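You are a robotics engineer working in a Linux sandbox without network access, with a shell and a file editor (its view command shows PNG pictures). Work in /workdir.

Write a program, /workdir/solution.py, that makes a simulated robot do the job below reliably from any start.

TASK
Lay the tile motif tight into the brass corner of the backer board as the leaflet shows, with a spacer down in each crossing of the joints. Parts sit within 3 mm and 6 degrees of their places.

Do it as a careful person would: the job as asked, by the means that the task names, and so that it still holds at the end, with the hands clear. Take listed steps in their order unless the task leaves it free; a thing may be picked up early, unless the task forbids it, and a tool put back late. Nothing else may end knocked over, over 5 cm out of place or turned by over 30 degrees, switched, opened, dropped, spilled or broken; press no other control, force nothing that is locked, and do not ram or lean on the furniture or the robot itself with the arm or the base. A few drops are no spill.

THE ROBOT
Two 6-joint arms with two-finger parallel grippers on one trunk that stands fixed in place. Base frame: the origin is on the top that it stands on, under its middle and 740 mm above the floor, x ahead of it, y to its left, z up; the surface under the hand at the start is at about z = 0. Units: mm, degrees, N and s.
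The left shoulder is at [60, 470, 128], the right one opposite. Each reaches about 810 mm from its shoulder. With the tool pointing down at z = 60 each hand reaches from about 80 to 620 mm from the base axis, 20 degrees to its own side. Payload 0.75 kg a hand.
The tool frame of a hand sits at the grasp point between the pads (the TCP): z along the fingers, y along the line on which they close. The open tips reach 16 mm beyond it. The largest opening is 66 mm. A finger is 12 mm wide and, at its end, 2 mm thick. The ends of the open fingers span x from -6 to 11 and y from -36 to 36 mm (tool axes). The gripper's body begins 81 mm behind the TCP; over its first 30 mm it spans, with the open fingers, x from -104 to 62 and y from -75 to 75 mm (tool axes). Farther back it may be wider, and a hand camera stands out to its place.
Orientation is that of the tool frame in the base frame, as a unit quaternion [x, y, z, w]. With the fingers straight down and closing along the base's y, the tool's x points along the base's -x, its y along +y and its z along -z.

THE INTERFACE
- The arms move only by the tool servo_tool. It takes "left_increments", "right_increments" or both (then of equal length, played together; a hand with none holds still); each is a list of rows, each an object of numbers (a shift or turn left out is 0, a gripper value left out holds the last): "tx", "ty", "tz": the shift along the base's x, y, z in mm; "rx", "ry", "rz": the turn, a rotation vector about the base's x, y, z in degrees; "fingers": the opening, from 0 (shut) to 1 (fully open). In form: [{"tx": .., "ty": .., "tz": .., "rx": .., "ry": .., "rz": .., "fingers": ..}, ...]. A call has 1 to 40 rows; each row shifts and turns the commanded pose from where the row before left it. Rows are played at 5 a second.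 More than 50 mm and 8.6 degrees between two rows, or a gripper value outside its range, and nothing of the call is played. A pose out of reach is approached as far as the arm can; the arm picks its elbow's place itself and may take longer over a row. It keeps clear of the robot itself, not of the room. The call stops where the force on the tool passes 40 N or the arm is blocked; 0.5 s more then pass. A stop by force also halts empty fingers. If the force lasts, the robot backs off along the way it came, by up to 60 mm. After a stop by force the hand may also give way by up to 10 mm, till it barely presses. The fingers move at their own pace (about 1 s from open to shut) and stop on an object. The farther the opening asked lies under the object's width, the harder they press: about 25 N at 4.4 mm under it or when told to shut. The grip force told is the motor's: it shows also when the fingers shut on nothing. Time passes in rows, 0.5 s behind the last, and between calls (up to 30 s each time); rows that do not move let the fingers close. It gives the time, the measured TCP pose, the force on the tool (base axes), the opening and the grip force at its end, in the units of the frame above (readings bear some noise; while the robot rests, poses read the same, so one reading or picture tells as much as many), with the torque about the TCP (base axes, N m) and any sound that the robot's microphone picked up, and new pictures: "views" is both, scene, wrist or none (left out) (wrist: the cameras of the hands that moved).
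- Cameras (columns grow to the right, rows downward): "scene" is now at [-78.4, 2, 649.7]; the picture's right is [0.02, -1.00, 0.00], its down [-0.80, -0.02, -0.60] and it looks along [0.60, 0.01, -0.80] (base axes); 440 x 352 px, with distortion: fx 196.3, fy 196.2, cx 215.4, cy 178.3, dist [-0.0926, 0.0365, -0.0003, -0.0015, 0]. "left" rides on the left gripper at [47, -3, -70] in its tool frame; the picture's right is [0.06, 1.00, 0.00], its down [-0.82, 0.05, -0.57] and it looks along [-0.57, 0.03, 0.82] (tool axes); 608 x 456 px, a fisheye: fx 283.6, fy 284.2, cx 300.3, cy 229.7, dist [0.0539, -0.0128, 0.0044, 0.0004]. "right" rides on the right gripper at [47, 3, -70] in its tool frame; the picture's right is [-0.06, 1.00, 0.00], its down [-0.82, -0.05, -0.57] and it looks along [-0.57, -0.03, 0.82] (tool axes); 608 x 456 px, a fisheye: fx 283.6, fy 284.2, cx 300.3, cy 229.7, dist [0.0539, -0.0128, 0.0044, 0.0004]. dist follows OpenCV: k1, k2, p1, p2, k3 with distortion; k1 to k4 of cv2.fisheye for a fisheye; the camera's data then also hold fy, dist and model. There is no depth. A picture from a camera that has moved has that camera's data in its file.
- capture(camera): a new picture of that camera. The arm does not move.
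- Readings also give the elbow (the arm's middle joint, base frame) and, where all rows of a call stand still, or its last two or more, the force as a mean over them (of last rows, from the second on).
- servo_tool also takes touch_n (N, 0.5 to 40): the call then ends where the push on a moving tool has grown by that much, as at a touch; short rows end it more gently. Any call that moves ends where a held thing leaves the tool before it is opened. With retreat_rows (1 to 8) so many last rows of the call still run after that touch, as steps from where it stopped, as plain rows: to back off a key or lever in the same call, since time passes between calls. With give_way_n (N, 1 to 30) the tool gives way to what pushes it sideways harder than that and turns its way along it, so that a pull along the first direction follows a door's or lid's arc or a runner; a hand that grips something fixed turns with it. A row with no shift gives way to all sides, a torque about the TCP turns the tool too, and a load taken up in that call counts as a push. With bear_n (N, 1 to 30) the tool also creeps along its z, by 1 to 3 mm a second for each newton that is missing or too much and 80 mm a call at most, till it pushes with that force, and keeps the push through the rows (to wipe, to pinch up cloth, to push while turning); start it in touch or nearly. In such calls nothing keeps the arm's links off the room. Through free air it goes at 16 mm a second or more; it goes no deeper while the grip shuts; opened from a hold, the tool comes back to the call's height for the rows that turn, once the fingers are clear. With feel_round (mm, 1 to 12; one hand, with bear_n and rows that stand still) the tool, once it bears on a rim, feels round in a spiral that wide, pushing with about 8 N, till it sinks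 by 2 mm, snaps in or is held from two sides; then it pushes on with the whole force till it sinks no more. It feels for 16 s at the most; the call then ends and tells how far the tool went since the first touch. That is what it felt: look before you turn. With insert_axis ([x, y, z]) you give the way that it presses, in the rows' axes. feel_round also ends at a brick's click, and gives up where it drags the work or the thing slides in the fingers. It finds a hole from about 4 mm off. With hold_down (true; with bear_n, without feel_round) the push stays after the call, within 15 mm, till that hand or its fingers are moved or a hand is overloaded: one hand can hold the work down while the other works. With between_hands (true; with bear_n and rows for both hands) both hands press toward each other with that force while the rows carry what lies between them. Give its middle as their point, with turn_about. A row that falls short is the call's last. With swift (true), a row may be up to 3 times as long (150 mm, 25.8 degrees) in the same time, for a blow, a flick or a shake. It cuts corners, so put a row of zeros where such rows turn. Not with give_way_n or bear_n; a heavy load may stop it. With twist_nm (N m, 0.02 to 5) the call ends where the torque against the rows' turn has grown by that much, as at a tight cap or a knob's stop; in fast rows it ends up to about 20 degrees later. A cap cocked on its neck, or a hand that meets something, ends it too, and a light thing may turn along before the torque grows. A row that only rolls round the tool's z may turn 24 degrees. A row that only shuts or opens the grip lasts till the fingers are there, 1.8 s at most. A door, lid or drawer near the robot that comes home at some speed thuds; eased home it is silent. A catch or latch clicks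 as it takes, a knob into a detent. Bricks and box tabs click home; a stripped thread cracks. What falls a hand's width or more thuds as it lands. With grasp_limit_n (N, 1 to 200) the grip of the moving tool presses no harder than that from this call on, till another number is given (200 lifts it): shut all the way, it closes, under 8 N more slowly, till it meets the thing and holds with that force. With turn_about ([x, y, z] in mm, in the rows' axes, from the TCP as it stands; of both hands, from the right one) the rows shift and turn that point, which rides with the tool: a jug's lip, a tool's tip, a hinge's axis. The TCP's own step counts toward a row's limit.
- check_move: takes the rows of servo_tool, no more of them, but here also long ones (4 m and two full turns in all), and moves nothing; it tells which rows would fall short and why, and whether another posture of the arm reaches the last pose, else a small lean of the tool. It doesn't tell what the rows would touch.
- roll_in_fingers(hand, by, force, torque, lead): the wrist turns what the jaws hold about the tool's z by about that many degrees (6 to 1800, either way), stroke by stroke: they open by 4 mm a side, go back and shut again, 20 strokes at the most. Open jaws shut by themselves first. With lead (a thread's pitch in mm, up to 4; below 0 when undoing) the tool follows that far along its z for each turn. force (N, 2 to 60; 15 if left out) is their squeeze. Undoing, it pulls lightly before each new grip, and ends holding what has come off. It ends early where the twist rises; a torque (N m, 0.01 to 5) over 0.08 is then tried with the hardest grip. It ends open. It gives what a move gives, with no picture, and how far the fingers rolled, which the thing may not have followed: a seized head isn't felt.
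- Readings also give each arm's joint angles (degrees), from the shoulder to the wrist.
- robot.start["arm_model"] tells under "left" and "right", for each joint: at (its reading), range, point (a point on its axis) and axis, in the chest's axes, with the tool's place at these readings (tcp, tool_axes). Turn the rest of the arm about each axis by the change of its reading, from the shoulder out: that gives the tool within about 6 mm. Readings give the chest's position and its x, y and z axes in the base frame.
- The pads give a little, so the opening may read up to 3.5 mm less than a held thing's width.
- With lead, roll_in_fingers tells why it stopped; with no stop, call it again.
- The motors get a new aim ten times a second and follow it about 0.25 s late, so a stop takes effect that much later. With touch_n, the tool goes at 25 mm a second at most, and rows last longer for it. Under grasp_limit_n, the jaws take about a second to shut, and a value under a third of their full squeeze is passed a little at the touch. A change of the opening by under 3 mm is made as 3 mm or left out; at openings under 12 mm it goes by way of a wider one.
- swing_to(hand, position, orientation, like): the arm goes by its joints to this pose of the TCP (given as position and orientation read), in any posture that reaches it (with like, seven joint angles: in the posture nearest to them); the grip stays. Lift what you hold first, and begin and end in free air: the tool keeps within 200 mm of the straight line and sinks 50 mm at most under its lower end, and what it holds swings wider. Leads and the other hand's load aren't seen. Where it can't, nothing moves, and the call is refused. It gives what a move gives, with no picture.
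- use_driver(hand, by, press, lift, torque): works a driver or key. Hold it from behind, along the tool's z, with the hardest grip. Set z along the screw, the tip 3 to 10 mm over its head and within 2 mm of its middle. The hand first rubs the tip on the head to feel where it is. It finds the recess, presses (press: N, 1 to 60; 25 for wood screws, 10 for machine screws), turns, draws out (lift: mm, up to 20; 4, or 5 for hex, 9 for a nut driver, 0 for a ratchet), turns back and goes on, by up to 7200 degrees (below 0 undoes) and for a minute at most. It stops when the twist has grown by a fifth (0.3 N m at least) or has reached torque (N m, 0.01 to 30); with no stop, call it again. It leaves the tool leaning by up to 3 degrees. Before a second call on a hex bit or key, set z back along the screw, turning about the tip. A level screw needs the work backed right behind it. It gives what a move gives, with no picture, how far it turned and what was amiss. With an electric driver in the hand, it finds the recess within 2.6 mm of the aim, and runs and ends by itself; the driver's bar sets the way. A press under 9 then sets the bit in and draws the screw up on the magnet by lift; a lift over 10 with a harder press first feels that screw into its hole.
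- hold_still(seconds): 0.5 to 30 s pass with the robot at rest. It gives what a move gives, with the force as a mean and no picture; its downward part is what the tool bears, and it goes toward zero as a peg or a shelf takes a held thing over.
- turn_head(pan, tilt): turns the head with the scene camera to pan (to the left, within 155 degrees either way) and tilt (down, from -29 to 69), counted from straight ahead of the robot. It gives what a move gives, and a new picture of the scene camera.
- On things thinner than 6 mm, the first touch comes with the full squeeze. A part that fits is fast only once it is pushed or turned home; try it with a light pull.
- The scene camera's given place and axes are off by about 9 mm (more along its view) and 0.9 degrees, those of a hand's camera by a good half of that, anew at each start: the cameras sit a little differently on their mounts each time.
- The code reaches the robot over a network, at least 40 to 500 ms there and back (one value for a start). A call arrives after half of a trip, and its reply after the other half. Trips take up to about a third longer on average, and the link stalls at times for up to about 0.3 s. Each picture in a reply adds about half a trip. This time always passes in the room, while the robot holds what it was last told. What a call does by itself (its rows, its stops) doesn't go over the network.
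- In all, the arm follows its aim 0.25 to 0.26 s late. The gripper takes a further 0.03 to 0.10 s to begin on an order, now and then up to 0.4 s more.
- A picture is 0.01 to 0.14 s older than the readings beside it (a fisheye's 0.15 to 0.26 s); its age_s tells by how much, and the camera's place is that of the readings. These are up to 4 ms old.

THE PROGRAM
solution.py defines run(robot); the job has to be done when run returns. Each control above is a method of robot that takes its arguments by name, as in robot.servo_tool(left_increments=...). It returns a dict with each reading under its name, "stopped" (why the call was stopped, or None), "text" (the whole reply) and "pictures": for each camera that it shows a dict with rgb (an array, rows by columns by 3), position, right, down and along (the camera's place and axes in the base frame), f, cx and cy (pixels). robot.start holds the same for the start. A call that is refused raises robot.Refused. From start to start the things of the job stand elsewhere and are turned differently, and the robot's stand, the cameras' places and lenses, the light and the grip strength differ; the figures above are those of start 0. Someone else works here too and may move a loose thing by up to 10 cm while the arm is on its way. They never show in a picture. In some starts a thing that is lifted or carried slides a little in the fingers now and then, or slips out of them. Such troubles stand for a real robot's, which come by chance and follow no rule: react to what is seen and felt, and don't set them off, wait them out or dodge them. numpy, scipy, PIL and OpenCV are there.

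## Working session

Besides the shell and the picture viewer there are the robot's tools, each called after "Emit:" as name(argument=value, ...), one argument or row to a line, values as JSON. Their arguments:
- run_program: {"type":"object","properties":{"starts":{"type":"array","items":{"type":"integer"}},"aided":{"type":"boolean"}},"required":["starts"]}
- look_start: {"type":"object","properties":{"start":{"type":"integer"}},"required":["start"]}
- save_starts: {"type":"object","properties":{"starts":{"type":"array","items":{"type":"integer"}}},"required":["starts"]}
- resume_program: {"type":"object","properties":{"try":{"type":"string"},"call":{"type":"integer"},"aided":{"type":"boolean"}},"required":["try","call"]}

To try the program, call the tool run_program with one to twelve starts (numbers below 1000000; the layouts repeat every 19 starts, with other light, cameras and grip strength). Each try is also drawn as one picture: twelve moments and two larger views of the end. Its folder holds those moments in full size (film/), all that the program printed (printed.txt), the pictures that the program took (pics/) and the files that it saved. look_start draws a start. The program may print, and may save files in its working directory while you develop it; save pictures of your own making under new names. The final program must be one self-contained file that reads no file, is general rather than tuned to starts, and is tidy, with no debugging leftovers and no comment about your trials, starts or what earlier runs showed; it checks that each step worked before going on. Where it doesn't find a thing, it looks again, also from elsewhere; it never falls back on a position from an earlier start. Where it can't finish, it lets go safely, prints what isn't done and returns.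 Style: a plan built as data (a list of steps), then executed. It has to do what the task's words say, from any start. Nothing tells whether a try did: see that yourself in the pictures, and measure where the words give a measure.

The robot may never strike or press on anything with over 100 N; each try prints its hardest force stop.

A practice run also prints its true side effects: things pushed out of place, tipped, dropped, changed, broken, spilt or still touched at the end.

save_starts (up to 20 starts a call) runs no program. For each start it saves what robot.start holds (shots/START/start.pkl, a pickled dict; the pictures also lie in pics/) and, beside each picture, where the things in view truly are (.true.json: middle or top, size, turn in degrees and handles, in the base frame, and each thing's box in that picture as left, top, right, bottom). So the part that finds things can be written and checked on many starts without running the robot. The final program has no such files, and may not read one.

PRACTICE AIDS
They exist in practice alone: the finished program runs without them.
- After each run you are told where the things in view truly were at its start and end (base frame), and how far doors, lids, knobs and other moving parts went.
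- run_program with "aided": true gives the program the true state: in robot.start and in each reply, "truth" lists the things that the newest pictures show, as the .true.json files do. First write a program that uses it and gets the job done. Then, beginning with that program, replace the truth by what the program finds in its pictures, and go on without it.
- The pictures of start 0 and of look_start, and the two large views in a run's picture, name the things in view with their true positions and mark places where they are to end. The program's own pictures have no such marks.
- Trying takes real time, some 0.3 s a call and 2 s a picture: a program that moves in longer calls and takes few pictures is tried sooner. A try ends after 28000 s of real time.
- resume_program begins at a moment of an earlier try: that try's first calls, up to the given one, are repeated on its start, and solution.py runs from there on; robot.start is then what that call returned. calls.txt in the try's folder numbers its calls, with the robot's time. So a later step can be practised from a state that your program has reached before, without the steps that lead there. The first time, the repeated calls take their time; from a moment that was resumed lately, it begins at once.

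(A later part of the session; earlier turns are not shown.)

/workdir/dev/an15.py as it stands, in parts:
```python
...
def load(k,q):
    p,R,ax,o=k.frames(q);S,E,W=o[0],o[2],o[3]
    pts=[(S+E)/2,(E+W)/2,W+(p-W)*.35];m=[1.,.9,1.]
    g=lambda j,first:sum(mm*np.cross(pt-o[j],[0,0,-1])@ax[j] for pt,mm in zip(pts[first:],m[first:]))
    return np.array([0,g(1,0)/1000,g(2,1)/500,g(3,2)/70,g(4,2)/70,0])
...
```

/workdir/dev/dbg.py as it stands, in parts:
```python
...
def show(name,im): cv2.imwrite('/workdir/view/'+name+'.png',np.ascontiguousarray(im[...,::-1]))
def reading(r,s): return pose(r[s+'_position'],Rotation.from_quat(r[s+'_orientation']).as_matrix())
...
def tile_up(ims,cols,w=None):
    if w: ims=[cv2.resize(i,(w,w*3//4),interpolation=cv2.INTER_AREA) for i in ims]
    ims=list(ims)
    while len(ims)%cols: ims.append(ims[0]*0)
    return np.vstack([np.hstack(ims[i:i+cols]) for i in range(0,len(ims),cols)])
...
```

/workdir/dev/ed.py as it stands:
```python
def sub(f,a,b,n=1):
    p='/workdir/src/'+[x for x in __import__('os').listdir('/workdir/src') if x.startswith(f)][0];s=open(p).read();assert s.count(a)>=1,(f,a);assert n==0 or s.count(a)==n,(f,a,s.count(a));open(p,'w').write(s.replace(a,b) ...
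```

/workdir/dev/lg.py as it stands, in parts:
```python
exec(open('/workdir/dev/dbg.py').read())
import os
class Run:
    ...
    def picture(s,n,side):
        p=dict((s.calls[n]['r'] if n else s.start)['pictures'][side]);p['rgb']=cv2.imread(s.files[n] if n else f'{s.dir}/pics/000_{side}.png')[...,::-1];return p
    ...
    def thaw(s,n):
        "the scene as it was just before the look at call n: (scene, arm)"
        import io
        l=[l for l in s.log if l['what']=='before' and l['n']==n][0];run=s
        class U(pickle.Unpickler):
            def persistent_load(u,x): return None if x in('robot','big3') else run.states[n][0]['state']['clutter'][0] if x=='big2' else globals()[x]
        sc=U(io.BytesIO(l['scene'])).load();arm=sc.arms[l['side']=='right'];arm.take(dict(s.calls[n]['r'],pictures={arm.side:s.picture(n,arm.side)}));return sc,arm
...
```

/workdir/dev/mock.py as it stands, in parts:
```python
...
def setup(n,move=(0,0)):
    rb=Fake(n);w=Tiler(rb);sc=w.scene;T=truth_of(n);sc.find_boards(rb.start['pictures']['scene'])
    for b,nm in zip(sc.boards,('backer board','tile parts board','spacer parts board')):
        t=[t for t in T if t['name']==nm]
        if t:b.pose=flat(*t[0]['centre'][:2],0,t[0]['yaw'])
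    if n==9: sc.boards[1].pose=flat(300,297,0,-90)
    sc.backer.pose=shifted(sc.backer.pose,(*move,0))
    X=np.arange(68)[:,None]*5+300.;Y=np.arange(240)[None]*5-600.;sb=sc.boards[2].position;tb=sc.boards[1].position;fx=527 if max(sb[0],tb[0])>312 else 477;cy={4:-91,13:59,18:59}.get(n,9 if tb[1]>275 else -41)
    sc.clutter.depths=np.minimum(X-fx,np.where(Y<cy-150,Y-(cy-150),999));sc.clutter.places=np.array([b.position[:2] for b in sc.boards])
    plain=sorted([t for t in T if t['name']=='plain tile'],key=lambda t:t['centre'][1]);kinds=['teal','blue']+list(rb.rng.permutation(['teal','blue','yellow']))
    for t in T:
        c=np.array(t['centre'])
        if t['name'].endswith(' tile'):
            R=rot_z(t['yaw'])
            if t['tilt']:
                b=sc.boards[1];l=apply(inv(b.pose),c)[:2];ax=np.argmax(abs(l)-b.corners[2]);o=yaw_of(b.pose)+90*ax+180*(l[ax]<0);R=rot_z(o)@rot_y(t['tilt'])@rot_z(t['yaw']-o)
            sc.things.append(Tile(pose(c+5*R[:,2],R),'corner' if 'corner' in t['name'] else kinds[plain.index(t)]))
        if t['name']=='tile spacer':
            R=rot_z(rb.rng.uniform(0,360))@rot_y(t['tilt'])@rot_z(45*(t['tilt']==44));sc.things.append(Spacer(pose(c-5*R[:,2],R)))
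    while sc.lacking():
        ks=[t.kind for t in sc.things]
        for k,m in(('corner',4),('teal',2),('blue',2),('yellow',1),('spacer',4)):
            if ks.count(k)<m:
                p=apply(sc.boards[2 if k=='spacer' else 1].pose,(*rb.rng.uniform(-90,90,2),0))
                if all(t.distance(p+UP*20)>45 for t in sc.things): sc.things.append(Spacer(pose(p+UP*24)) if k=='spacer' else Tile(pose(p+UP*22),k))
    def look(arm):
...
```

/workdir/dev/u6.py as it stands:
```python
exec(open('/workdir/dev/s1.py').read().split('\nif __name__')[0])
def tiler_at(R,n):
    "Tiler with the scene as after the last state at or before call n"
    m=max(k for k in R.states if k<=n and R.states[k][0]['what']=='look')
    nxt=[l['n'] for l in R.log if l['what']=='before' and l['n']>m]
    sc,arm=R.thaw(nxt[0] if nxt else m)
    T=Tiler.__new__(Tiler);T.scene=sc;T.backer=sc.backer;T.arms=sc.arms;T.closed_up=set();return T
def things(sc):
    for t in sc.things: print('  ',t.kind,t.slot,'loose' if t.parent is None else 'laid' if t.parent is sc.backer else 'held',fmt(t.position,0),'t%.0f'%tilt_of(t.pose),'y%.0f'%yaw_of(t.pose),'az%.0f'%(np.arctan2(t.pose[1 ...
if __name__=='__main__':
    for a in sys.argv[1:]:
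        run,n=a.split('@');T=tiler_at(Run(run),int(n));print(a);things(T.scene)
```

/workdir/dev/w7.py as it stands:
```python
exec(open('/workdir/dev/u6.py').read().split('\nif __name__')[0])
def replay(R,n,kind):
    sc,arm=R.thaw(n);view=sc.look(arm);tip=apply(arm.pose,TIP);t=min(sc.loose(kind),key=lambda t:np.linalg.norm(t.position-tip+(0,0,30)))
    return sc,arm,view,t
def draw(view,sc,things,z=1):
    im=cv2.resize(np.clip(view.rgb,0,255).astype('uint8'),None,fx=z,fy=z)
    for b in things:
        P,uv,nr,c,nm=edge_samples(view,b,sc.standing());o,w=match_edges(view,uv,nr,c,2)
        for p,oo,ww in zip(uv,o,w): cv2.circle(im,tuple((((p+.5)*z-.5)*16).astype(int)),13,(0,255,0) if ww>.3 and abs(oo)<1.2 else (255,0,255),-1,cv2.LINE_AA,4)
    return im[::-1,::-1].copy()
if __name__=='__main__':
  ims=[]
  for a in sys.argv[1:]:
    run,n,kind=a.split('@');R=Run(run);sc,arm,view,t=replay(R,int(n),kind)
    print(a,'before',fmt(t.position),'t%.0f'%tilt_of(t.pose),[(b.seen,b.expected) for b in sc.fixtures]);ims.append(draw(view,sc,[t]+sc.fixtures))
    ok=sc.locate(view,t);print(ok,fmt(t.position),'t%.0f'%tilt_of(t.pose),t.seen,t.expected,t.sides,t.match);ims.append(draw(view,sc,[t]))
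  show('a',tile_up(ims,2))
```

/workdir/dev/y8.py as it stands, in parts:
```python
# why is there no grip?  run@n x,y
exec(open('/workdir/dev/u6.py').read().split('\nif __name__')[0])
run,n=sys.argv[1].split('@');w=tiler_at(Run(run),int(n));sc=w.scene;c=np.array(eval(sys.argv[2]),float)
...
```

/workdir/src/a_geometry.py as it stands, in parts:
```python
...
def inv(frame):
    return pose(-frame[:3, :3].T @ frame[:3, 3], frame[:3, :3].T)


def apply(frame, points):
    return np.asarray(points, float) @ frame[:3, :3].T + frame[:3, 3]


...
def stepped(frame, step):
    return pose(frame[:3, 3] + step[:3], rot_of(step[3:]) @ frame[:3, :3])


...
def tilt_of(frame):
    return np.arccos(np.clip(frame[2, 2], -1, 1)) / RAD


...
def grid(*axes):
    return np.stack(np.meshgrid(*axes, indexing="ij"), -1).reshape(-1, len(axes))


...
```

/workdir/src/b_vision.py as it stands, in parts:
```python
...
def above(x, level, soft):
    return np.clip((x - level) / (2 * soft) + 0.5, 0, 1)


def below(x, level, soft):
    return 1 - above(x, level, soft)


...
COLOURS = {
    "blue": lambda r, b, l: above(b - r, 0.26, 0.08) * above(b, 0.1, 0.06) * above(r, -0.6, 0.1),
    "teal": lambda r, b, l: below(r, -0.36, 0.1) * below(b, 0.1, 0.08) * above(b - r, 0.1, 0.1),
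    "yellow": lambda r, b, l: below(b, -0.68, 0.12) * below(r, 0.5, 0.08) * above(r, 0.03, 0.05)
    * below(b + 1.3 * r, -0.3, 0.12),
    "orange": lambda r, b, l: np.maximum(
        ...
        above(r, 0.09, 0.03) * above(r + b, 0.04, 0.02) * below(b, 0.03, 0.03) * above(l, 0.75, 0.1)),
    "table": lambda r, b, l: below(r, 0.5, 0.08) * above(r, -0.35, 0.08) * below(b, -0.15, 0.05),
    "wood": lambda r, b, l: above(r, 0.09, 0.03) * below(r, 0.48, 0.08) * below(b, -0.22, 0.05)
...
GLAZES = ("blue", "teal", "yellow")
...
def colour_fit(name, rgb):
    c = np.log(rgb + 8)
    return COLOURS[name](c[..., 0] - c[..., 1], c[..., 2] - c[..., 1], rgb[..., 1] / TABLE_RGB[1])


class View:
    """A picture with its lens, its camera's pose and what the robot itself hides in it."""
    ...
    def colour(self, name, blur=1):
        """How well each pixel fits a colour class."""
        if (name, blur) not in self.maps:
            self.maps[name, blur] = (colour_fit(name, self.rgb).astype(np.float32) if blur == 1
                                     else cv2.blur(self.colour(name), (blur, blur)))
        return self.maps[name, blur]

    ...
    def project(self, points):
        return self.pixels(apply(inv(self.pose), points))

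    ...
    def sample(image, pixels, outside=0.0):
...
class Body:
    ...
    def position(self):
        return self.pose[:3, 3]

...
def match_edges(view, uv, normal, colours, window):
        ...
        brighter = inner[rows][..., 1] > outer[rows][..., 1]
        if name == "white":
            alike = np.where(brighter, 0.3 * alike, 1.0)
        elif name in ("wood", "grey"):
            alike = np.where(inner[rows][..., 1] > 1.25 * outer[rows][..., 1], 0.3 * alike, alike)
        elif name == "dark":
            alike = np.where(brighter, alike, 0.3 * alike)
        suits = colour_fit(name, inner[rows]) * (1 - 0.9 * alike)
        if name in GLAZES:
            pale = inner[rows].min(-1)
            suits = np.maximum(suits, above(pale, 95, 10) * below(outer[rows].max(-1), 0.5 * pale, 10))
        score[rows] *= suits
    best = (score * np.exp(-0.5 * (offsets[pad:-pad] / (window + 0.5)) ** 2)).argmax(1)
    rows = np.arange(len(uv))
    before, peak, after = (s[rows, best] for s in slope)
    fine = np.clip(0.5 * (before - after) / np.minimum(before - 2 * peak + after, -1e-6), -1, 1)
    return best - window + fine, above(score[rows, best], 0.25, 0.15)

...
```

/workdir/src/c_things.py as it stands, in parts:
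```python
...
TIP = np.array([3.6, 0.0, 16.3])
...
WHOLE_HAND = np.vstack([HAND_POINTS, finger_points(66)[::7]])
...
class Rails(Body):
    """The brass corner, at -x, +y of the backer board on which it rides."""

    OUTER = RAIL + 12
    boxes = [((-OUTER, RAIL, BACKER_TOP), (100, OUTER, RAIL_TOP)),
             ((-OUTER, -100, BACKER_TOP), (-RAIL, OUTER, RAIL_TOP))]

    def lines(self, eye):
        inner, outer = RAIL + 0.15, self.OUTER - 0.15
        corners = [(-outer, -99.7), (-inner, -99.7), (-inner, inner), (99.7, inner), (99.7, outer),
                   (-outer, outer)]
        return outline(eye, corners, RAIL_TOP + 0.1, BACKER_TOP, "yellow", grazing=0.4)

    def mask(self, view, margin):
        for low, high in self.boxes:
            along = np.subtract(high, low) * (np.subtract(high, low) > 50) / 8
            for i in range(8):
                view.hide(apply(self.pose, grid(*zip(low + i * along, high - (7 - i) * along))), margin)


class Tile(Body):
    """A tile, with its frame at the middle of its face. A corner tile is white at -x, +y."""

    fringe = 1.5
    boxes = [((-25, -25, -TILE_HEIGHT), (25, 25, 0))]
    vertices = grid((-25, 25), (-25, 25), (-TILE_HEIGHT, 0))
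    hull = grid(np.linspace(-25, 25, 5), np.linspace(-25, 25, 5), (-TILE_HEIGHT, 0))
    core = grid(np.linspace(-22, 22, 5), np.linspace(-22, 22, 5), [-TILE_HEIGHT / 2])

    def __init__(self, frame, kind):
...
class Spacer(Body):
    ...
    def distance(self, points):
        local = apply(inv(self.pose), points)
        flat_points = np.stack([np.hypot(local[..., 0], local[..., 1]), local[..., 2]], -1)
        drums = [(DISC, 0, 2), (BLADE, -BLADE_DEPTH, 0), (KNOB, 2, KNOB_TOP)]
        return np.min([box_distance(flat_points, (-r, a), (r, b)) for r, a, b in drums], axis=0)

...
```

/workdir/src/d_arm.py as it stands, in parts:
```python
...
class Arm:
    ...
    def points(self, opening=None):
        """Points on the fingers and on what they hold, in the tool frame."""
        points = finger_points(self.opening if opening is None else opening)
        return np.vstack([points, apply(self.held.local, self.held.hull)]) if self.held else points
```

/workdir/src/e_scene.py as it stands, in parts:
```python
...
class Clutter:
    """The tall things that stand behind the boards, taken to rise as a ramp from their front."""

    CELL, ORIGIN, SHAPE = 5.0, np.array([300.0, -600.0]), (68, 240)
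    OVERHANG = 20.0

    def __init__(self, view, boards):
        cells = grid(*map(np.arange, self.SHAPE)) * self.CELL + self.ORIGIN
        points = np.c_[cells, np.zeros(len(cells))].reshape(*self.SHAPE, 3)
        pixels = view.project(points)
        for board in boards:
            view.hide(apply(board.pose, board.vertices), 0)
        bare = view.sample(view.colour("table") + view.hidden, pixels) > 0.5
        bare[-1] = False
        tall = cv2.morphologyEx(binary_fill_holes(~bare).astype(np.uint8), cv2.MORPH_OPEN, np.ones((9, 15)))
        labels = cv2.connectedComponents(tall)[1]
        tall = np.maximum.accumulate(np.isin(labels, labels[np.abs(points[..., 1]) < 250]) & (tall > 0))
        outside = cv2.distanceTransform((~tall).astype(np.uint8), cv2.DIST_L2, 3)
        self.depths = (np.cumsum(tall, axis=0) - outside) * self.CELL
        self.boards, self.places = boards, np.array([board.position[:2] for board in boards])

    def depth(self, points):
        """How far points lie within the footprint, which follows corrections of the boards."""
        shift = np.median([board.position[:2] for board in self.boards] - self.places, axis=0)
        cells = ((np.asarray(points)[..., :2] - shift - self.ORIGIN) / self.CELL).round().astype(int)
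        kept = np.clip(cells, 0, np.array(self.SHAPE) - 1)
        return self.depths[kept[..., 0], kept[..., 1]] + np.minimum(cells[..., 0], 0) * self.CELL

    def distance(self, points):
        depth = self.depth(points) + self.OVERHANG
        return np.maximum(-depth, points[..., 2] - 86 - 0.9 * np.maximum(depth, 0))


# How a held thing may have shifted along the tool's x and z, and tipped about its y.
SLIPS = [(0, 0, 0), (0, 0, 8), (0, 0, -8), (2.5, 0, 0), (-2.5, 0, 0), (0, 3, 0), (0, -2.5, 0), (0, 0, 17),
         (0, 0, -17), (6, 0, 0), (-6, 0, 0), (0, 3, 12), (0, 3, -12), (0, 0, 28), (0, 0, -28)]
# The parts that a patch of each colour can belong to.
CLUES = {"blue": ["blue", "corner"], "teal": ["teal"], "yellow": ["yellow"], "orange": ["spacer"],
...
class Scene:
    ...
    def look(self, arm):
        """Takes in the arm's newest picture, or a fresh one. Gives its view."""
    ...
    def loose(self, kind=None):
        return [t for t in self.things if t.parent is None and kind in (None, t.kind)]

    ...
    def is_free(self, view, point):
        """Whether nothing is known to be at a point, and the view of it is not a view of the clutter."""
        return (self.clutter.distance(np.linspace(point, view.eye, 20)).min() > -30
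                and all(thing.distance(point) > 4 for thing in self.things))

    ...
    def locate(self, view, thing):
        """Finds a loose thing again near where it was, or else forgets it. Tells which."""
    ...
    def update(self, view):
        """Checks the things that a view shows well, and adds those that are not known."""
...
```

View /workdir/view/a.png

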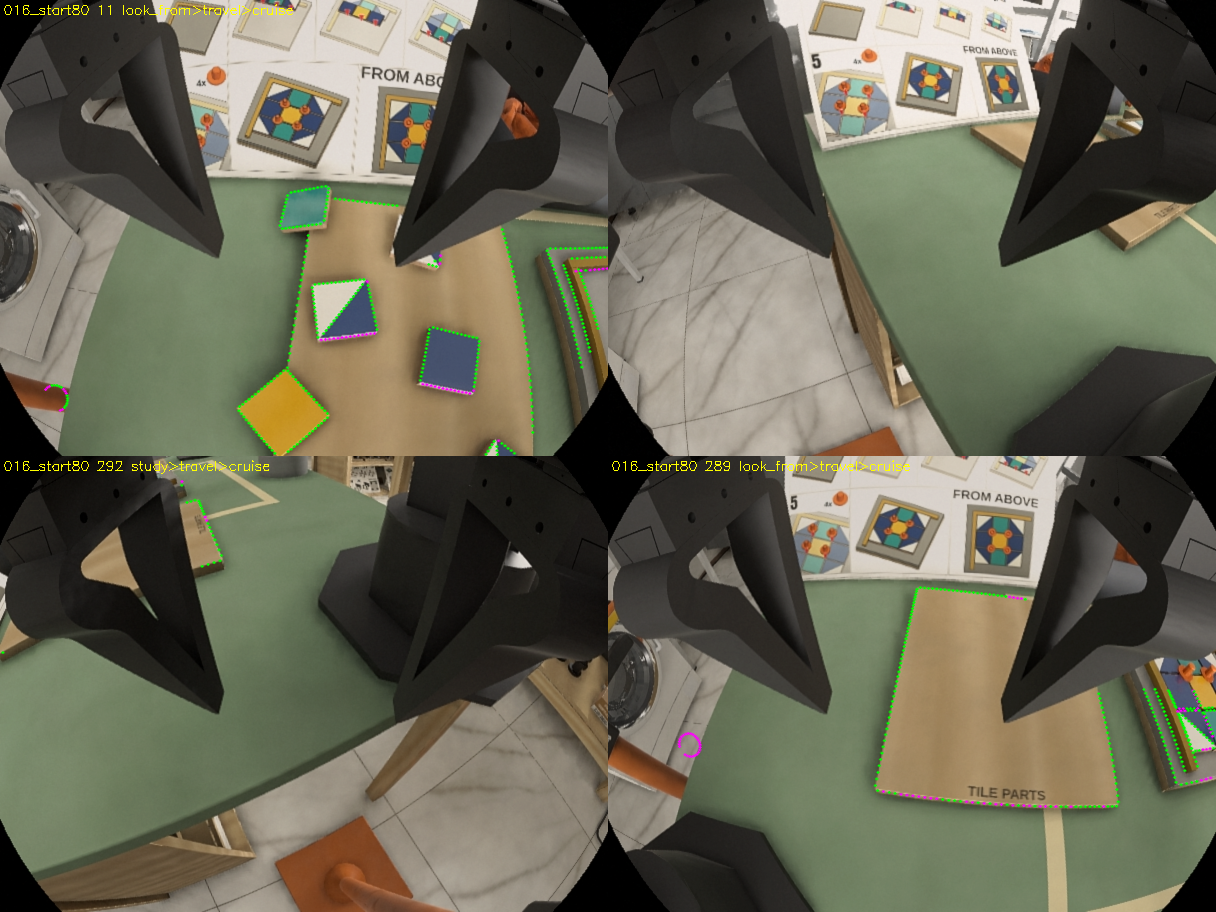

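```bash
cd /workdir; ls shots | tr '\n' ' '; python3 - <<'EOF'
exec(open('/workdir/dev/u6.py').read().split('\nif __name__')[0])
import collections
own=('corner tile','plain tile','tile spacer','backer board','tile parts board','spacer parts board')
L=collections.defaultdict(dict)
for d in sorted(glob.glob('/workdir/runs/01[345]_start*')):
    s=int(d.split('start')[1]);R=Run(d.split('/')[-1])
    for c in R.calls.values():
        for t in c['r'].get('truth',[]):
            if t['name'] not in own: L[s%19][t['name']]=(t.get('centre') or t.get('top'),t.get('size'))
for k in sorted(L):
    print(k,'; '.join('%s %s %s'%(n.replace('cabinet ','')[:16],fmt(c,0),fmt(z,0) if z else '') for n,(c,z) in L[k].items()))
EOF
```

```text
0 1 10 11 12 13 14 15 16 17 18 2 3 4 5 6 7 8 9 0 tile leaflet (614 364 133) (420 193 265); jack release but (200 714 85) ; orange t-shirt (624 -41 50) ; workwear tub (620 -35 43) (300 225 85); jack lifting pla (200 750 142) 
1 orange t-shirt (624 -41 50) ; tile leaflet (607 371 133) (420 193 265); workwear tub (620 -35 43) (300 225 85); jack release but (200 714 85) 
2 jack lifting pla (200 750 142) ; tile leaflet (611 372 133) (420 193 265); orange t-shirt (624 -41 50) ; workwear tub (620 -35 43) (300 225 85); jack release but (200 714 85) 
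3 tile leaflet (556 421 133) (420 193 265); orange t-shirt (574 9 50) ; workwear tub (570 15 43) (300 225 85)
4 jack release but (200 664 85) ; jack lifting pla (200 700 142) ; jack pump lever (298 700 110) ; tile leaflet (623 312 133) (420 193 265); orange t-shirt (624 -91 50) ; workwear tub (620 -85 43) (300 225 85)
5 tile leaflet (610 348 133) (420 193 265); orange t-shirt (624 -41 50) ; workwear tub (620 -35 43) (300 225 85); jack release but (200 714 85) 
6 tile leaflet (565 420 133) (420 193 265); orange t-shirt (574 9 50) ; workwear tub (570 15 43) (300 225 85)
7 tile leaflet (613 348 133) (420 193 265); orange t-shirt (624 -41 50) ; workwear tub (620 -35 43) (300 225 85); jack release but (200 714 85) 
8 tile leaflet (621 415 133) (420 193 265); orange t-shirt (624 9 50) ; workwear tub (620 15 43) (300 225 85); jack release but (200 764 85) 
9 tile leaflet (569 408 133) (420 193 265); orange t-shirt (574 9 50) ; workwear tub (570 15 43) (300 225 85)
10 tile leaflet (565 354 133) (420 193 265); orange t-shirt (574 -41 50) ; workwear tub (570 -35 43) (300 225 85); jack release but (150 714 85) 
11 tile leaflet (557 411 133) (420 193 265); orange t-shirt (574 9 50) ; workwear tub (570 15 43) (300 225 85)
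12 jack release but (200 764 85) ; tile leaflet (627 425 133) (420 193 265); orange t-shirt (624 9 50) ; workwear tub (620 15 43) (300 225 85)
13 tile leaflet (619 455 133) (420 193 265); orange t-shirt (624 59 50) ; workwear tub (620 65 43) (300 225 85)
14 tile leaflet (611 358 133) (420 193 265); orange t-shirt (624 -41 50) ; workwear tub (620 -35 43) (300 225 85); jack release but (200 714 85) 
15 tile leaflet (588 355 133) (420 193 265); orange t-shirt (624 -41 50) 
16 tile leaflet (604 343 133) (420 193 265); orange t-shirt (624 -41 50) ; workwear tub (620 -35 43) (300 225 85); jack release but (200 714 85) 
17 orange t-shirt (624 -41 50) ; tile leaflet (588 352 133) (420 193 265); workwear tub (620 -35 43) (300 225 85)
18 tile leaflet (622 467 133) (420 193 265); orange t-shirt (624 59 50) ; workwear tub (620 65 43) (300 225 85)
```

```bash
cd /workdir; python3 - <<'EOF'
exec(open('/workdir/dev/u6.py').read().split('\nif __name__')[0])
R=Run('016:80');print(R.calls[281]['r']['text'][:400])
cmd=reading(R.calls[280]['r'],'left')
for i,r in enumerate(R.calls[281]['kw']['left_increments']):
    cmd=stepped(cmd,np.array([r[k] for k in('tx','ty','tz','rx','ry','rz')]));P=apply(cmd,WHOLE_HAND);j=P[:,1].argmax();low=P[P[:,2]<165]
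    print(i+1,fmt(cmd[:3,3],0),'outermost',fmt(P[j],0),'outermost under 165',fmt(low[low[:,1].argmax()],0) if len(low) else '')
ims=[]
for d in sorted(glob.glob('/workdir/runs/016_start*'))+sorted(glob.glob('/workdir/runs/013_start*')):
    R=Run(d.split('/')[-1]);n=[n for n,c in R.calls.items() if c['name']=='capture'][0];v=View(R.picture(n,'scene'))
    X,Y=np.arange(250,520,5),np.arange(-850,851,5);pts=grid(X,Y,[0]).reshape(len(X),len(Y),3);px=v.project(pts)
    rgb=v.sample(v.rgb,px);c=np.log(rgb+8);r,b=c[...,0]-c[...,1],c[...,2]-c[...,1]
    g=(r<-0.03)&(r>-.3)&(b<-.13);ys=Y[g.sum(0)>=8];t=Y[(v.sample(v.colour('table'),px)>.5).sum(0)>=8]
    s=int(d.split('start')[1]);print(s,s%19,'green',ys.min(),ys.max(),'table',t.min(),t.max())
    if s in(70,75,79,80,72,74): ims.append(np.clip(rgb[::-1,::-1],0,255).astype('uint8'))
show('a',cv2.resize(np.vstack(ims),None,fx=3,fy=3))
# how far out the hands have been
for d in sorted(glob.glob('/workdir/runs/01[3456]_start*')):
    R=Run(d.split('/')[-1]);Y=[apply(reading(c['r'],s),WHOLE_HAND)[:,1] for c in R.calls.values() if c['name']=='servo_tool' and c['n']>3 for s in('left','right')]
    s=int(d.split('start')[1]);dy={4:-50,13:100,18:100,3:50,6:50,8:50,9:50,11:50,12:50}.get(s%19,0)
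    print('%d:%.0f/%.0f'%(s,np.min(Y)-dy,np.max(Y)-dy),end=' ')
EOF
```

```text
time_s: 698.2
left_position: [226.3, 538.4, 98.3]
left_orientation: [0.28, 0.951, -0.012, 0.133]
left_wrist_force: [0.3, -5.5, 0.4]
left_mean force: [-10.18, -19.32, 44.25]
left_moment: [0.79, -0.43, 0.28]
left_opening: 64.1
left_grip_force: 0.0
left_joint angles: [-36.7, -36.6, 0.0, 148.8, 14.8, 60.5, -76.0]
left_elbow: [-45.1, 392.1, 404.2]
right_position: [273.5, -432.4, 198.7]
right_orientatio
1 (273 439 205) outermost (242 514 286) outermost under 165 
2 (265 457 187) outermost (239 538 295) outermost under 165 
3 (257 473 169) outermost (235 558 274) outermost under 165 (257 512 159)
4 (248 489 150) outermost (230 577 254) outermost under 165 (264 532 158)
5 (240 506 132) outermost (224 595 235) outermost under 165 (240 563 156)
6 (231 522 114) outermost (216 612 217) outermost under 165 (243 583 158)
7 (222 538 93) outermost (210 628 196) outermost under 165 (237 598 137)
8 (213 555 75) outermost (203 644 179) outermost under 165 (210 641 150)
9 (213 555 75) outermost (203 644 179) outermost under 165 (210 641 150)
10 (213 555 75) outermost (203 644 179) outermost under 165 (210 641 150)
11 (213 555 75) outermost (203 644 179) outermost under 165 (210 641 150)
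70 13 green -430 710 table -640 760
71 14 green -530 590 table -710 590
72 15 green -540 590 table -540 830
73 16 green -530 590 table -530 590
74 17 green -560 605 table -610 605
75 18 green -440 685 table -440 690
76 0 green -560 595 table -560 595
77 1 green -550 600 table -550 600
78 2 green -545 595 table -540 595
79 3 green -475 645 table -730 645
80 4 green -590 535 table -590 850
81 5 green -515 590 table -515 590
19 0 green -555 560 table -630 850
20 1 green -545 600 table -545 605
23 4 green -575 525 table -620 850
24 5 green -535 570 table -535 570
25 6 green -445 660 table -445 660
26 7 green -535 590 table -535 590
27 8 green -345 -295 table -715 850
28 9 green -495 650 table -560 650
29 10 green -550 580 table -550 580
30 11 green -480 650 table -480 650
36 17 green -550 610 table -550 615
37 18 green -415 715 table -415 715
19:-535/522 20:-518/518 23:-605/609 24:-523/543 25:-648/469 26:-516/519 27:-568/471 28:-569/505 29:-607/531 30:-603/515 36:-522/532 37:-620/465 40:-558/519 41:-618/563 42:-604/606 47:-568/507 49:-599/511 50:-567/474 51:-619/417 52:-577/520 53:-560/561 54:-518/521 55:-558/559 56:-620/460 57:-518/521 58:-519/520 59:-650/559 60:-656/511 61:-470/569 62:-520/518 63:-610/511 64:-558/562 65:-570/569 66:-610/522 67:-524/556 69:-607/511 70:-621/419 71:-605/520 72:-639/520 73:-516/521 74:-519/518 75:-623/460 76:-551/523 77:-520/519 78:-555/519 79:-572/510 80:-600/678 81:-523/519 
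```

```bash
cd /workdir; cat > /tmp/e.py <<'EOF'
exec(open('/workdir/dev/ed.py').read())
sub('e','''    """The tall things that stand behind the boards, taken to rise as a ramp from their front."""

    CELL, ORIGIN, SHAPE = 5.0, np.array([300.0, -600.0]), (68, 240)
    OVERHANG = 20.0
''','''    """What stands round the work.

    The tall things behind the boards are taken to rise as a ramp from their front. What stands
    beside the table is not seen, so a wall is taken to stand to either side of the boards.
    """

    CELL, ORIGIN, SHAPE = 5.0, np.array([300.0, -600.0]), (68, 240)
    OVERHANG, WALL = 20.0, 280.0
''')
sub('e','''        self.boards, self.places = boards, np.array([board.position[:2] for board in boards])

    def depth(self, points):
        """How far points lie within the footprint, which follows corrections of the boards."""
        shift = np.median([board.position[:2] for board in self.boards] - self.places, axis=0)
        cells = ((np.asarray(points)[..., :2] - shift - self.ORIGIN) / self.CELL).round().astype(int)
''','''        self.boards, self.places = boards, np.array([board.position[:2] for board in boards])
        across = np.vstack([apply(board.pose, board.vertices) for board in boards])[:, 1]
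        self.sides = across.min(), across.max()

    def on_map(self, points):
        """Where points lie on the map, which follows corrections of the boards."""
        shifts = [board.position[:2] for board in self.boards] - self.places
        return np.asarray(points)[..., :2] - np.median(shifts, axis=0)

    def aside(self, points):
        """How far points lie to the left or the right of the boards."""
        across = self.on_map(points)[..., 1]
        return np.maximum(self.sides[0] - across, across - self.sides[1])

    def depth(self, points):
        """How far points lie within the footprint of the tall things."""
        cells = ((self.on_map(points) - self.ORIGIN) / self.CELL).round().astype(int)
''')
sub('e','''        return np.maximum(-depth, points[..., 2] - 86 - 0.9 * np.maximum(depth, 0))
''','''        ramp = np.maximum(-depth, points[..., 2] - 86 - 0.9 * np.maximum(depth, 0))
        return np.minimum(ramp, self.WALL - self.aside(points))
''')
sub('e','''        """Whether nothing is known to be at a point, and the view of it is not a view of the clutter."""
        return (self.clutter.distance(np.linspace(point, view.eye, 20)).min() > -30
''','''        """Whether a point lies by the boards, in plain view, and nothing is known to be there."""
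        return (self.clutter.aside(point) < 190
                and self.clutter.distance(np.linspace(point, view.eye, 20)).min() > -30
''')
EOF
python3 /tmp/e.py
# older logs have no 'sides': give their clutter wide ones when they are thawed
sed -i "s/^import os$/import os\nClutter.sides=(-420.,400.)/" dev/lg.py
python3 dev/lg.py tr 016:70 12 41 | cut -c1-170; python3 dev/lg.py tr 016:79 45 47 | cut -c1-170; python3 dev/w7.py 016:70@13@corner 016:70@243@teal 016:79@13@corner| sed 's/{.*}//'
```

```text
12 l cruise r8 o66.0 g0 F(-8 2 -3) tip(-215.6 92.5 162.5) B130/130 co/l(-185.2 111.3 22.1) y43.0 t0.0 79/81
13 l cruise r8 o66.0 g0 F(1 -0 2) tip(-185.1 109.0 58.9) B3/3 co/l(-224.5 111.3 21.8) y42.6 t0.2 111/113
   !! a corner part is not where it was
14 l free_hand r6 o66.0 g0 F(0 -0 -4) 
15 l cruise r12 o66.0 g0 F(6 -1 2) 
16 r cruise r16 o66.0 g0 F(-6 -11 -5) tip(120.5 -26.0 162.1) B220/220 sp/l(237.6 -21.3 24.0) y1.5 t1.1 35/36 m0.96
17 r cruise r12 o66.0 g0 F(3 5 3) tip(375.9 -134.0 164.7) B23/23 te/l(374.7 -114.3 33.6) y4.2 t0.1 28/62
18 r cruise r8 o66.0 g0 F(-4 -2 -1) tip(384.5 -17.6 164.5) B38/42 sp/l(338.4 -18.8 31.0) y-36.8 t0.3 31/31 m0.95
19 r cruise r7 o66.0 g0 F(-6 -3 -3) tip(384.8 93.8 161.7) B16/16 sp/l(333.3 64.4 30.9) y-19.8 t0.3 26/26 m0.95
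20 r cruise r11 o66.0 g0 F(5 1 2) 
21 l cruise r14 o66.0 g0 F(-4 6 -3) tip(-30.8 -22.5 162.6) B231/232 bl/l(-164.9 7.5 21.8) y-23.0 t0.0 49/49
22 l cruise r10 o66.0 g0 F(4 -3 1) tip(-204.7 -135.7 163.3) B87/123 co/l(-222.6 -113.3 22.4) y-18.1 t0.0 78/80
23 l cruise r8 o66.0 g0 F(-6 4 -2) tip(-214.7 -17.1 163.5) B155/164 co/l(-249.6 15.2 21.8) y26.4 t0.1 73/76
24 l cruise r8 o66.0 g0 F(-7 2 -2) tip(-215.5 92.4 163.3) B132/132 co/l(-224.4 110.9 22.1) y42.6 t0.1 78/80
25 l cruise r8 o66.0 g0 F(1 -1 3) tip(-224.4 110.0 60.3) B28/35 co/l(-224.1 111.1 21.4) y42.6 t0.2 131/146
26 l take_tile r5 o66.0 g0 F(1 0 3) tip(-223.8 110.7 28.3) B2/2 co/l(-223.2 110.8 21.5) y42.7 t0.3 135/181
27 l close_on r5 o66.0 g0 F(0 -0 2) 
28 l close_on r2 o49.1 g22 F(-1 2 3) 
29 l close_on r6 o49.1 g21 F(-1 1 -5) tip(-224.4 110.9 43.2) B16/16 co/l(-225.5 110.7 52.5) y42.2 t1.7 78/159
30 l cruise r12 o49.1 g22 F(-5 4 -1) tip(-46.8 44.7 53.2) B104/135 co/l(-46.3 46.0 62.4) y0.2 t0.7 9/172
31 l lower r5 o49.1 g22 F(4 -3 1) tip(-43.3 47.4 42.8) B104/133 co/l(-43.0 48.4 52.0) y-0.3 t1.3 21/169
32 l lower r3 o49.1 g22 F(4 -3 1) tip(-44.4 47.3 39.5) B95/130 co/l(-44.1 48.3 48.8) y-0.3 t1.3 22/170
33 l lower r3 o49.1 g22 F(-5 4 -2) tip(-44.0 45.9 40.0) B94/126 co/l(-43.7 46.9 49.2) y0.1 t1.0 11/174
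34 l lower r3 o49.1 g22 F(-5 4 -2) tip(-44.3 47.2 40.3) B98/129 co/l(-44.0 48.1 49.5) y0.3 t1.1 12/173
35 l lower r3 o49.1 g22 F(-4 3 -2) tip(-44.0 47.6 40.9) B101/130 co/l(-43.7 48.5 50.1) y0.3 t1.1 11/173
36 l lower r3 o49.1 g22 F(4 -4 1) tip(-44.2 47.4 40.6) B103/130 co/l(-43.9 48.2 49.8) y-0.1 t1.1 12/173
37 l lower r3 o49.1 g22 F(-5 4 -3) tip(-44.1 47.5 41.1) B102/131 co/l(-43.8 48.3 50.2) y-0.1 t1.1 12/173
38 l lower r3 o49.1 g22 F(2 -2 0) tip(-44.8 46.6 40.3) B96/127 co/l(-44.5 47.4 49.5) y-0.0 t0.9 12/173
39 l lower r3 o49.1 g22 F(-4 4 -2) tip(-44.3 46.8 40.8) B101/130 co/l(-44.1 47.5 49.9) y-0.1 t0.9 11/173
40 l lower r3 o49.1 g22 F(-3 3 -3) tip(-44.0 48.4 41.8) B104/134 co/l(-43.8 49.0 50.9) y-0.1 t1.1 12/174
   !! a corner part does not get to its place
41 l free_hand r6 o49.1 g22 F(-1 1 -4) 
45 l push_tile r5 o66.1 g0 F(0 0 -3) tip(-54.3 52.1 58.1) B115/166 co/b(-53.5 52.9 36.0) y-0.2 t0.0 143/148
46 l cruise r14 o66.1 g0 F(1 0 3) tip(-396.1 51.1 53.9) B20/26 te/l(-383.0 53.2 16.7) y1.3 t19.7 98/106
   !! a teal tile does not lie as it did
47 l free_hand r6 o66.1 g0 F(0 -1 -5) 
016:70@13@corner before (454.1 268.0 22.1) t0 [(3, 3), (43, 57), (0, 0), (0, 0)]
False (452.7 268.1 22.0) t0 14 148  0.0945945945945946
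016:70@243@teal before (227.4 -288.1 33.2) t0 [(0, 0), (0, 0), (33, 44), (0, 0)]
False (227.8 -288.1 33.3) t0 69 127  0.5433070866141733
016:79@13@corner before (376.2 267.3 22.0) t0 [(13, 13), (42, 58), (0, 0), (0, 0)]
False (376.2 267.3 22.0) t0 0 141  0.0
```

```bash
cd /workdir; python3 dev/lg.py im 016:70@26,29,30,33,243 016:79@46
```

```text
(no output)
```

View /workdir/view/a.png

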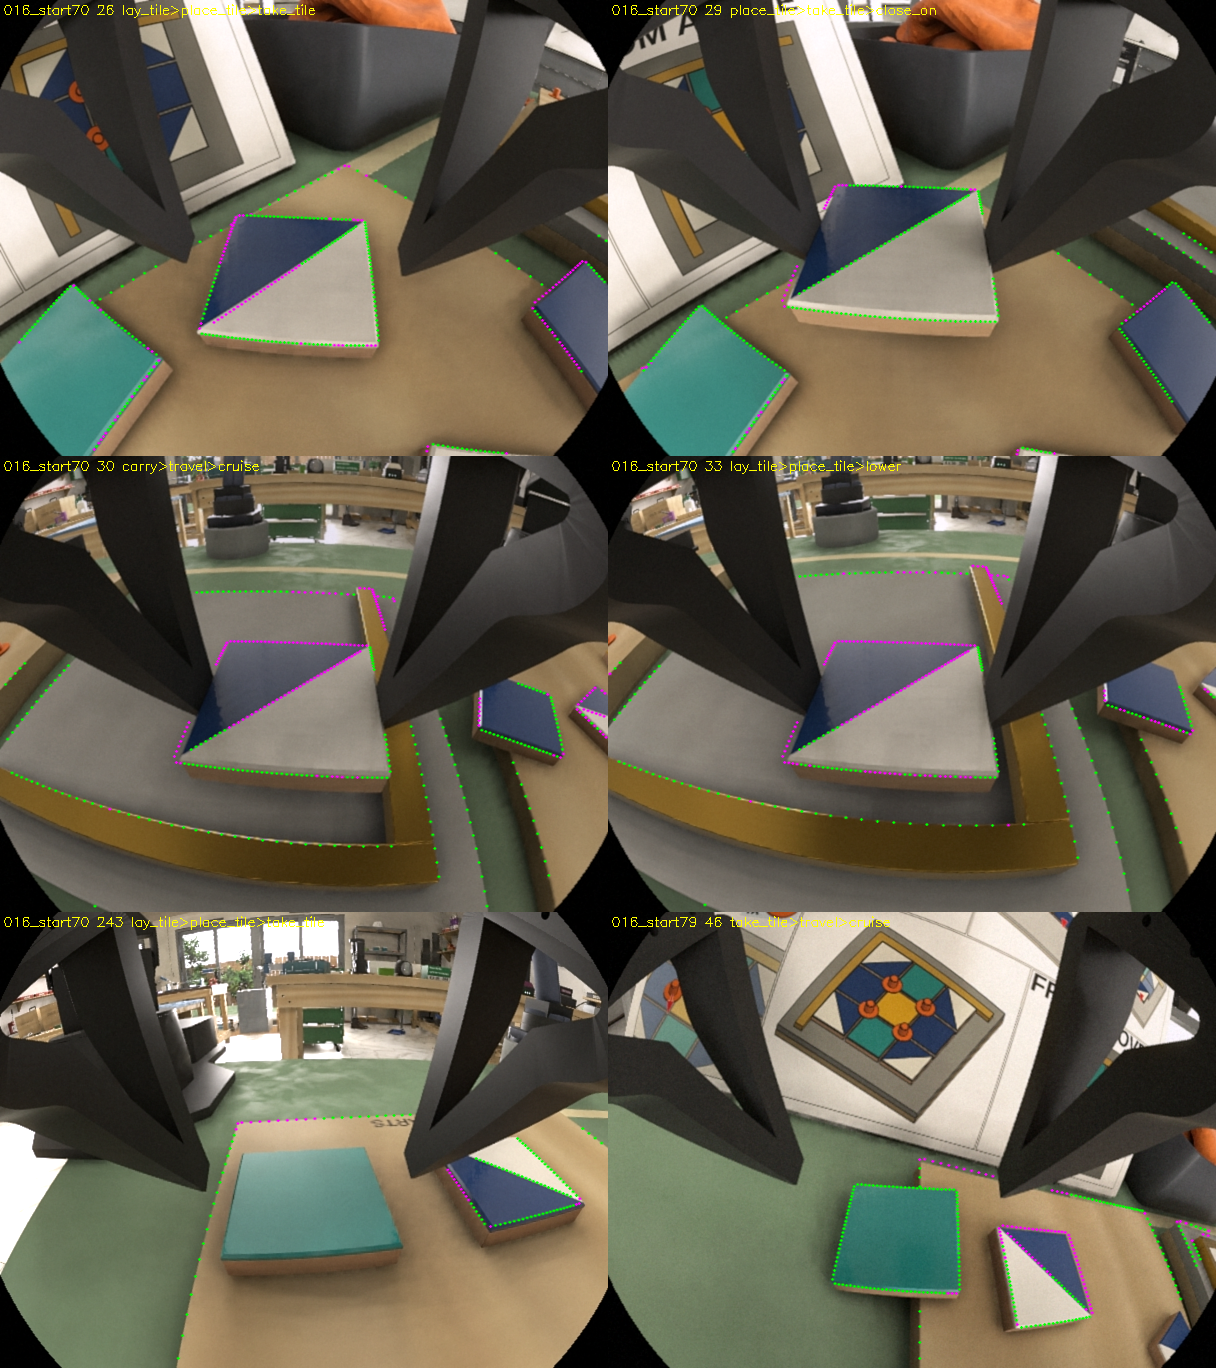

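```bash
cd /workdir; cat > dev/z1.py <<'EOF'
# benchmark: held tiles and close looks at loose tiles (match, error against the truth relative to the backer)
exec(open('/workdir/dev/u6.py').read().split('\nif __name__')[0])
out={}
part=int(sys.argv[2])
for k,d in enumerate(sorted(glob.glob('/workdir/runs/01[346]_start*'))):
    if k%2!=part: continue
    R=Run(d.split('/')[-1])
    for l in R.log:
        if l['what']!='look' or l['n'] not in R.files: continue
        n=l['n'];top=l['stack'][-2] if len(l['stack'])>1 else ''
        held=[t for t in l['state']['things'] if t[3]==l['side'] and t[1]!='spacer']
        take='take_tile' in ' '.join(l['stack']) and not held
        if not(take and (n%2==0 or n==243) or held and (held[0][6]<.7 or n%6==0)): continue
        try: sc,arm=R.thaw(n)
        except Exception as e: continue
        sc.upset=False;v=sc.look(arm)
        if held: t=arm.held;m=t.match
        else:
            tip=apply(arm.pose,TIP);t=min([t for t in sc.loose() if t.kind!='spacer'],key=lambda t:np.linalg.norm(t.position-tip+(0,0,30)));m=sc.locate(v,t) and t.share
        e=None;T=R.calls[n]['r'].get('truth')
        if T and held:
            B=[x for x in T if x['name']=='backer board'];c=apply(t.pose,(0,0,-5));x=min([x for x in T if x['name'].endswith(' tile')],key=lambda x:np.linalg.norm(x['centre']-c))
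            if B and np.linalg.norm(c-sc.backer.position)<140: e=(c-sc.backer.position)-(np.array(x['centre'])-(*B[0]['centre'][:2],0))
        out[d[-11:],n]=(bool(held),t.kind,float(m),e,t.position)
pickle.dump(out,open('/tmp/z1_%s_%d.pkl'%(sys.argv[1],part),'wb'))
EOF
cat > dev/z1s.py <<'EOF'
import pickle,sys,numpy as np
D=[{**pickle.load(open('/tmp/z1_%s_0.pkl'%a,'rb')),**pickle.load(open('/tmp/z1_%s_1.pkl'%a,'rb'))} for a in sys.argv[1:]]
for a,d in zip(sys.argv[1:],D):
    for held in (True,False):
        m=np.array([v[2] for v in d.values() if v[0]==held]);print(a,'held' if held else 'loose',len(m),'mean %.3f'%m.mean(),'<.5:',(m<.5).sum(),'<.6:',(m<.6).sum(),'<.7:',(m<.7).sum())
    e=np.array([v[3] for v in d.values() if v[3] is not None]);r=np.hypot(e[:,0],e[:,1]);print('  err',len(e),'xy median %.2f p95 %.2f max %.2f'%(np.median(r),np.percentile(r,95),r.max()),'z mean %.2f sd %.2f'%(e[:,2].mean(),e[:,2].std()))
if len(D)>1: print([(k,'%.1f'%np.linalg.norm(D[0][k][4]-D[-1][k][4]),'%.2f>%.2f'%(D[0][k][2],D[-1][k][2])) for k in D[0] if np.linalg.norm(D[0][k][4]-D[-1][k][4])>1.2 or D[-1][k][2]<.55])
EOF
export OMP_NUM_THREADS=1 OPENBLAS_NUM_THREADS=1; time (timeout 560 python3 dev/z1.py old 0 & timeout 560 python3 dev/z1.py old 1; wait); python3 dev/z1s.py old
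```

```text
old held 283 mean 0.873 <.5: 11 <.6: 13 <.7: 32
old loose 334 mean 0.909 <.5: 19 <.6: 20 <.7: 24
  err 132 xy median 0.74 p95 2.00 max 3.49 z mean -0.71 sd 0.77
real	2m4.530s
user	3m51.698s
sys	0m1.943s
```

```bash
cd /workdir; cat > /tmp/e.py <<'EOF'
exec(open('/workdir/dev/ed.py').read())
sub('b','''    "table": lambda''','''    "pale blue": lambda r, b, l: above(b - r, 0.14, 0.04) * above(b, 0.07, 0.04) * above(r, -0.6, 0.1),
    "pale teal": lambda r, b, l: below(r, -0.22, 0.04) * below(b, 0.1, 0.08) * above(b - r, 0.08, 0.05),
    "table": lambda''')
sub('b','''        if name in GLAZES:
''','''        if f"pale {name}" in COLOURS:
            within, beyond = colour_fit(f"pale {name}", np.stack([inner[rows], outer[rows]]))
            suits = np.maximum(suits, 0.7 * within * (1 - beyond))
        if name in GLAZES:
''')
EOF
python3 /tmp/e.py; export OMP_NUM_THREADS=1 OPENBLAS_NUM_THREADS=1; (timeout 560 python3 dev/z1.py new 0 & timeout 560 python3 dev/z1.py new 1; wait); python3 dev/z1s.py old new
```

```text
old held 283 mean 0.873 <.5: 11 <.6: 13 <.7: 32
old loose 334 mean 0.909 <.5: 19 <.6: 20 <.7: 24
  err 132 xy median 0.74 p95 2.00 max 3.49 z mean -0.71 sd 0.77
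new held 283 mean 0.901 <.5: 0 <.6: 9 <.7: 16
new loose 334 mean 0.919 <.5: 18 <.6: 18 <.7: 21
  err 132 xy median 0.67 p95 1.88 max 3.49 z mean -0.67 sd 0.73
[(('013_start19', 14), '0.0', '0.35>0.35'), (('013_start19', 36), '0.1', '0.25>0.30'), (('013_start19', 138), '1.2', '0.99>0.94'), (('013_start27', 14), '0.0', '0.27>0.27'), (('013_start36', 92), '0.0', '0.43>0.43'), (('013_start36', 186), '2.0', '0.93>0.93'), (('014_start40', 90), '1.4', '0.87>0.88'), (('014_start40', 144), '1.4', '0.71>0.95'), (('014_start53', 18), '1.2', '0.87>0.93'), (('014_start53', 158), '0.0', '0.00>0.00'), (('014_start55', 90), '1.4', '0.84>0.84'), (('016_start72', 38), '0.0', '0.00>0.00'), (('016_start76', 14), '0.0', '0.00>0.00'), (('016_start76', 36), '0.0', '0.23>0.25'), (('016_start76', 134), '1.3', '1.00>0.88'), (('016_start78', 174), '0.0', '0.20>0.27'), (('016_start80', 90), '2.8', '0.94>0.86'), (('013_start26', 186), '1.8', '0.90>0.97'), (('013_start28', 102), '1.3', '0.80>0.80'), (('013_start37', 34), '0.0', '0.44>0.44'), (('013_start37', 90), '1.3', '0.86>0.85'), (('014_start41', 201), '1.4', '0.67>0.78'), (('014_start47', 36), '0.1', '0.42>0.41'), (('014_start52', 86), '1.5', '0.86>0.99'), (('014_start52', 166), '0.1', '0.32>0.32'), (('014_start54', 138), '0.0', '0.42>0.42'), (('016_start73', 62), '0.0', '0.34>0.34'), (('016_start73', 106), '0.0', '0.00>0.00'), (('016_start73', 188), '0.0', '0.43>0.43'), (('016_start75', 68), '0.0', '0.32>0.32'), (('016_start75', 142), '0.0', '0.45>0.44')]
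```

```bash
cd /workdir; python3 - <<'EOF'
exec(open('/workdir/dev/w7.py').read().split('\nif __name__')[0])
pale={k:COLOURS[k] for k in('pale blue','pale teal')};ims=[]
for run,n in(('016:80',90),('013:36',186),('016:76',134)):
    R=Run(run)
    for new in(0,1):
        for k in pale: COLOURS.pop(k,None)
        if new: COLOURS.update(pale)
        sc,arm=R.thaw(n);sc.upset=False;v=sc.look(arm)
        if arm.held: t=arm.held;v.hidden[:]=0
        else: tip=apply(arm.pose,TIP);t=min([t for t in sc.loose() if t.kind!='spacer'],key=lambda t:np.linalg.norm(t.position-tip+(0,0,30)));sc.locate(v,t)
        print(run,n,new,'held' if arm.held else 'loose',t.kind,fmt(t.position),'t%.1f'%tilt_of(t.pose),t.seen,t.expected,'tip',fmt(apply(arm.pose,TIP)),'rel',fmt(apply(inv(arm.pose),t.position)))
        im=draw(v,sc,[t],2)[::-1,::-1];x,y=(v.project(t.position)*2).astype(int);h=260;im=cv2.copyMakeBorder(np.ascontiguousarray(im),h,h,h,h,0);ims.append(im[y+70:y+2*h-70,x:x+2*h][::-1,::-1])
show('a',tile_up(ims,2))
EOF
```

```text
016:80 90 0 held blue (303.7 -38.7 35.5) t0.5 88 94 tip (303.5 -36.8 29.4) rel (0.6 0.1 10.7)
016:80 90 1 held blue (304.1 -36.7 37.4) t0.3 82 95 tip (303.5 -36.8 29.4) rel (2.1 0.6 8.5)
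013:36 186 0 held teal (311.3 -21.5 35.8) t1.2 102 110 tip (311.2 -18.3 29.4) rel (-0.8 0.4 10.6)
013:36 186 1 held teal (311.3 -19.6 36.6) t0.8 105 113 tip (311.2 -18.3 29.4) rel (0.9 0.4 9.5)
016:76 134 0 loose blue (465.0 177.1 21.3) t3.2 100 100 tip (464.1 176.5 58.3) rel (10.4 0.6 52.7)
016:76 134 1 loose blue (463.7 177.0 21.7) t0.1 90 102 tip (464.1 176.5 58.3) rel (11.5 0.5 52.0)
```

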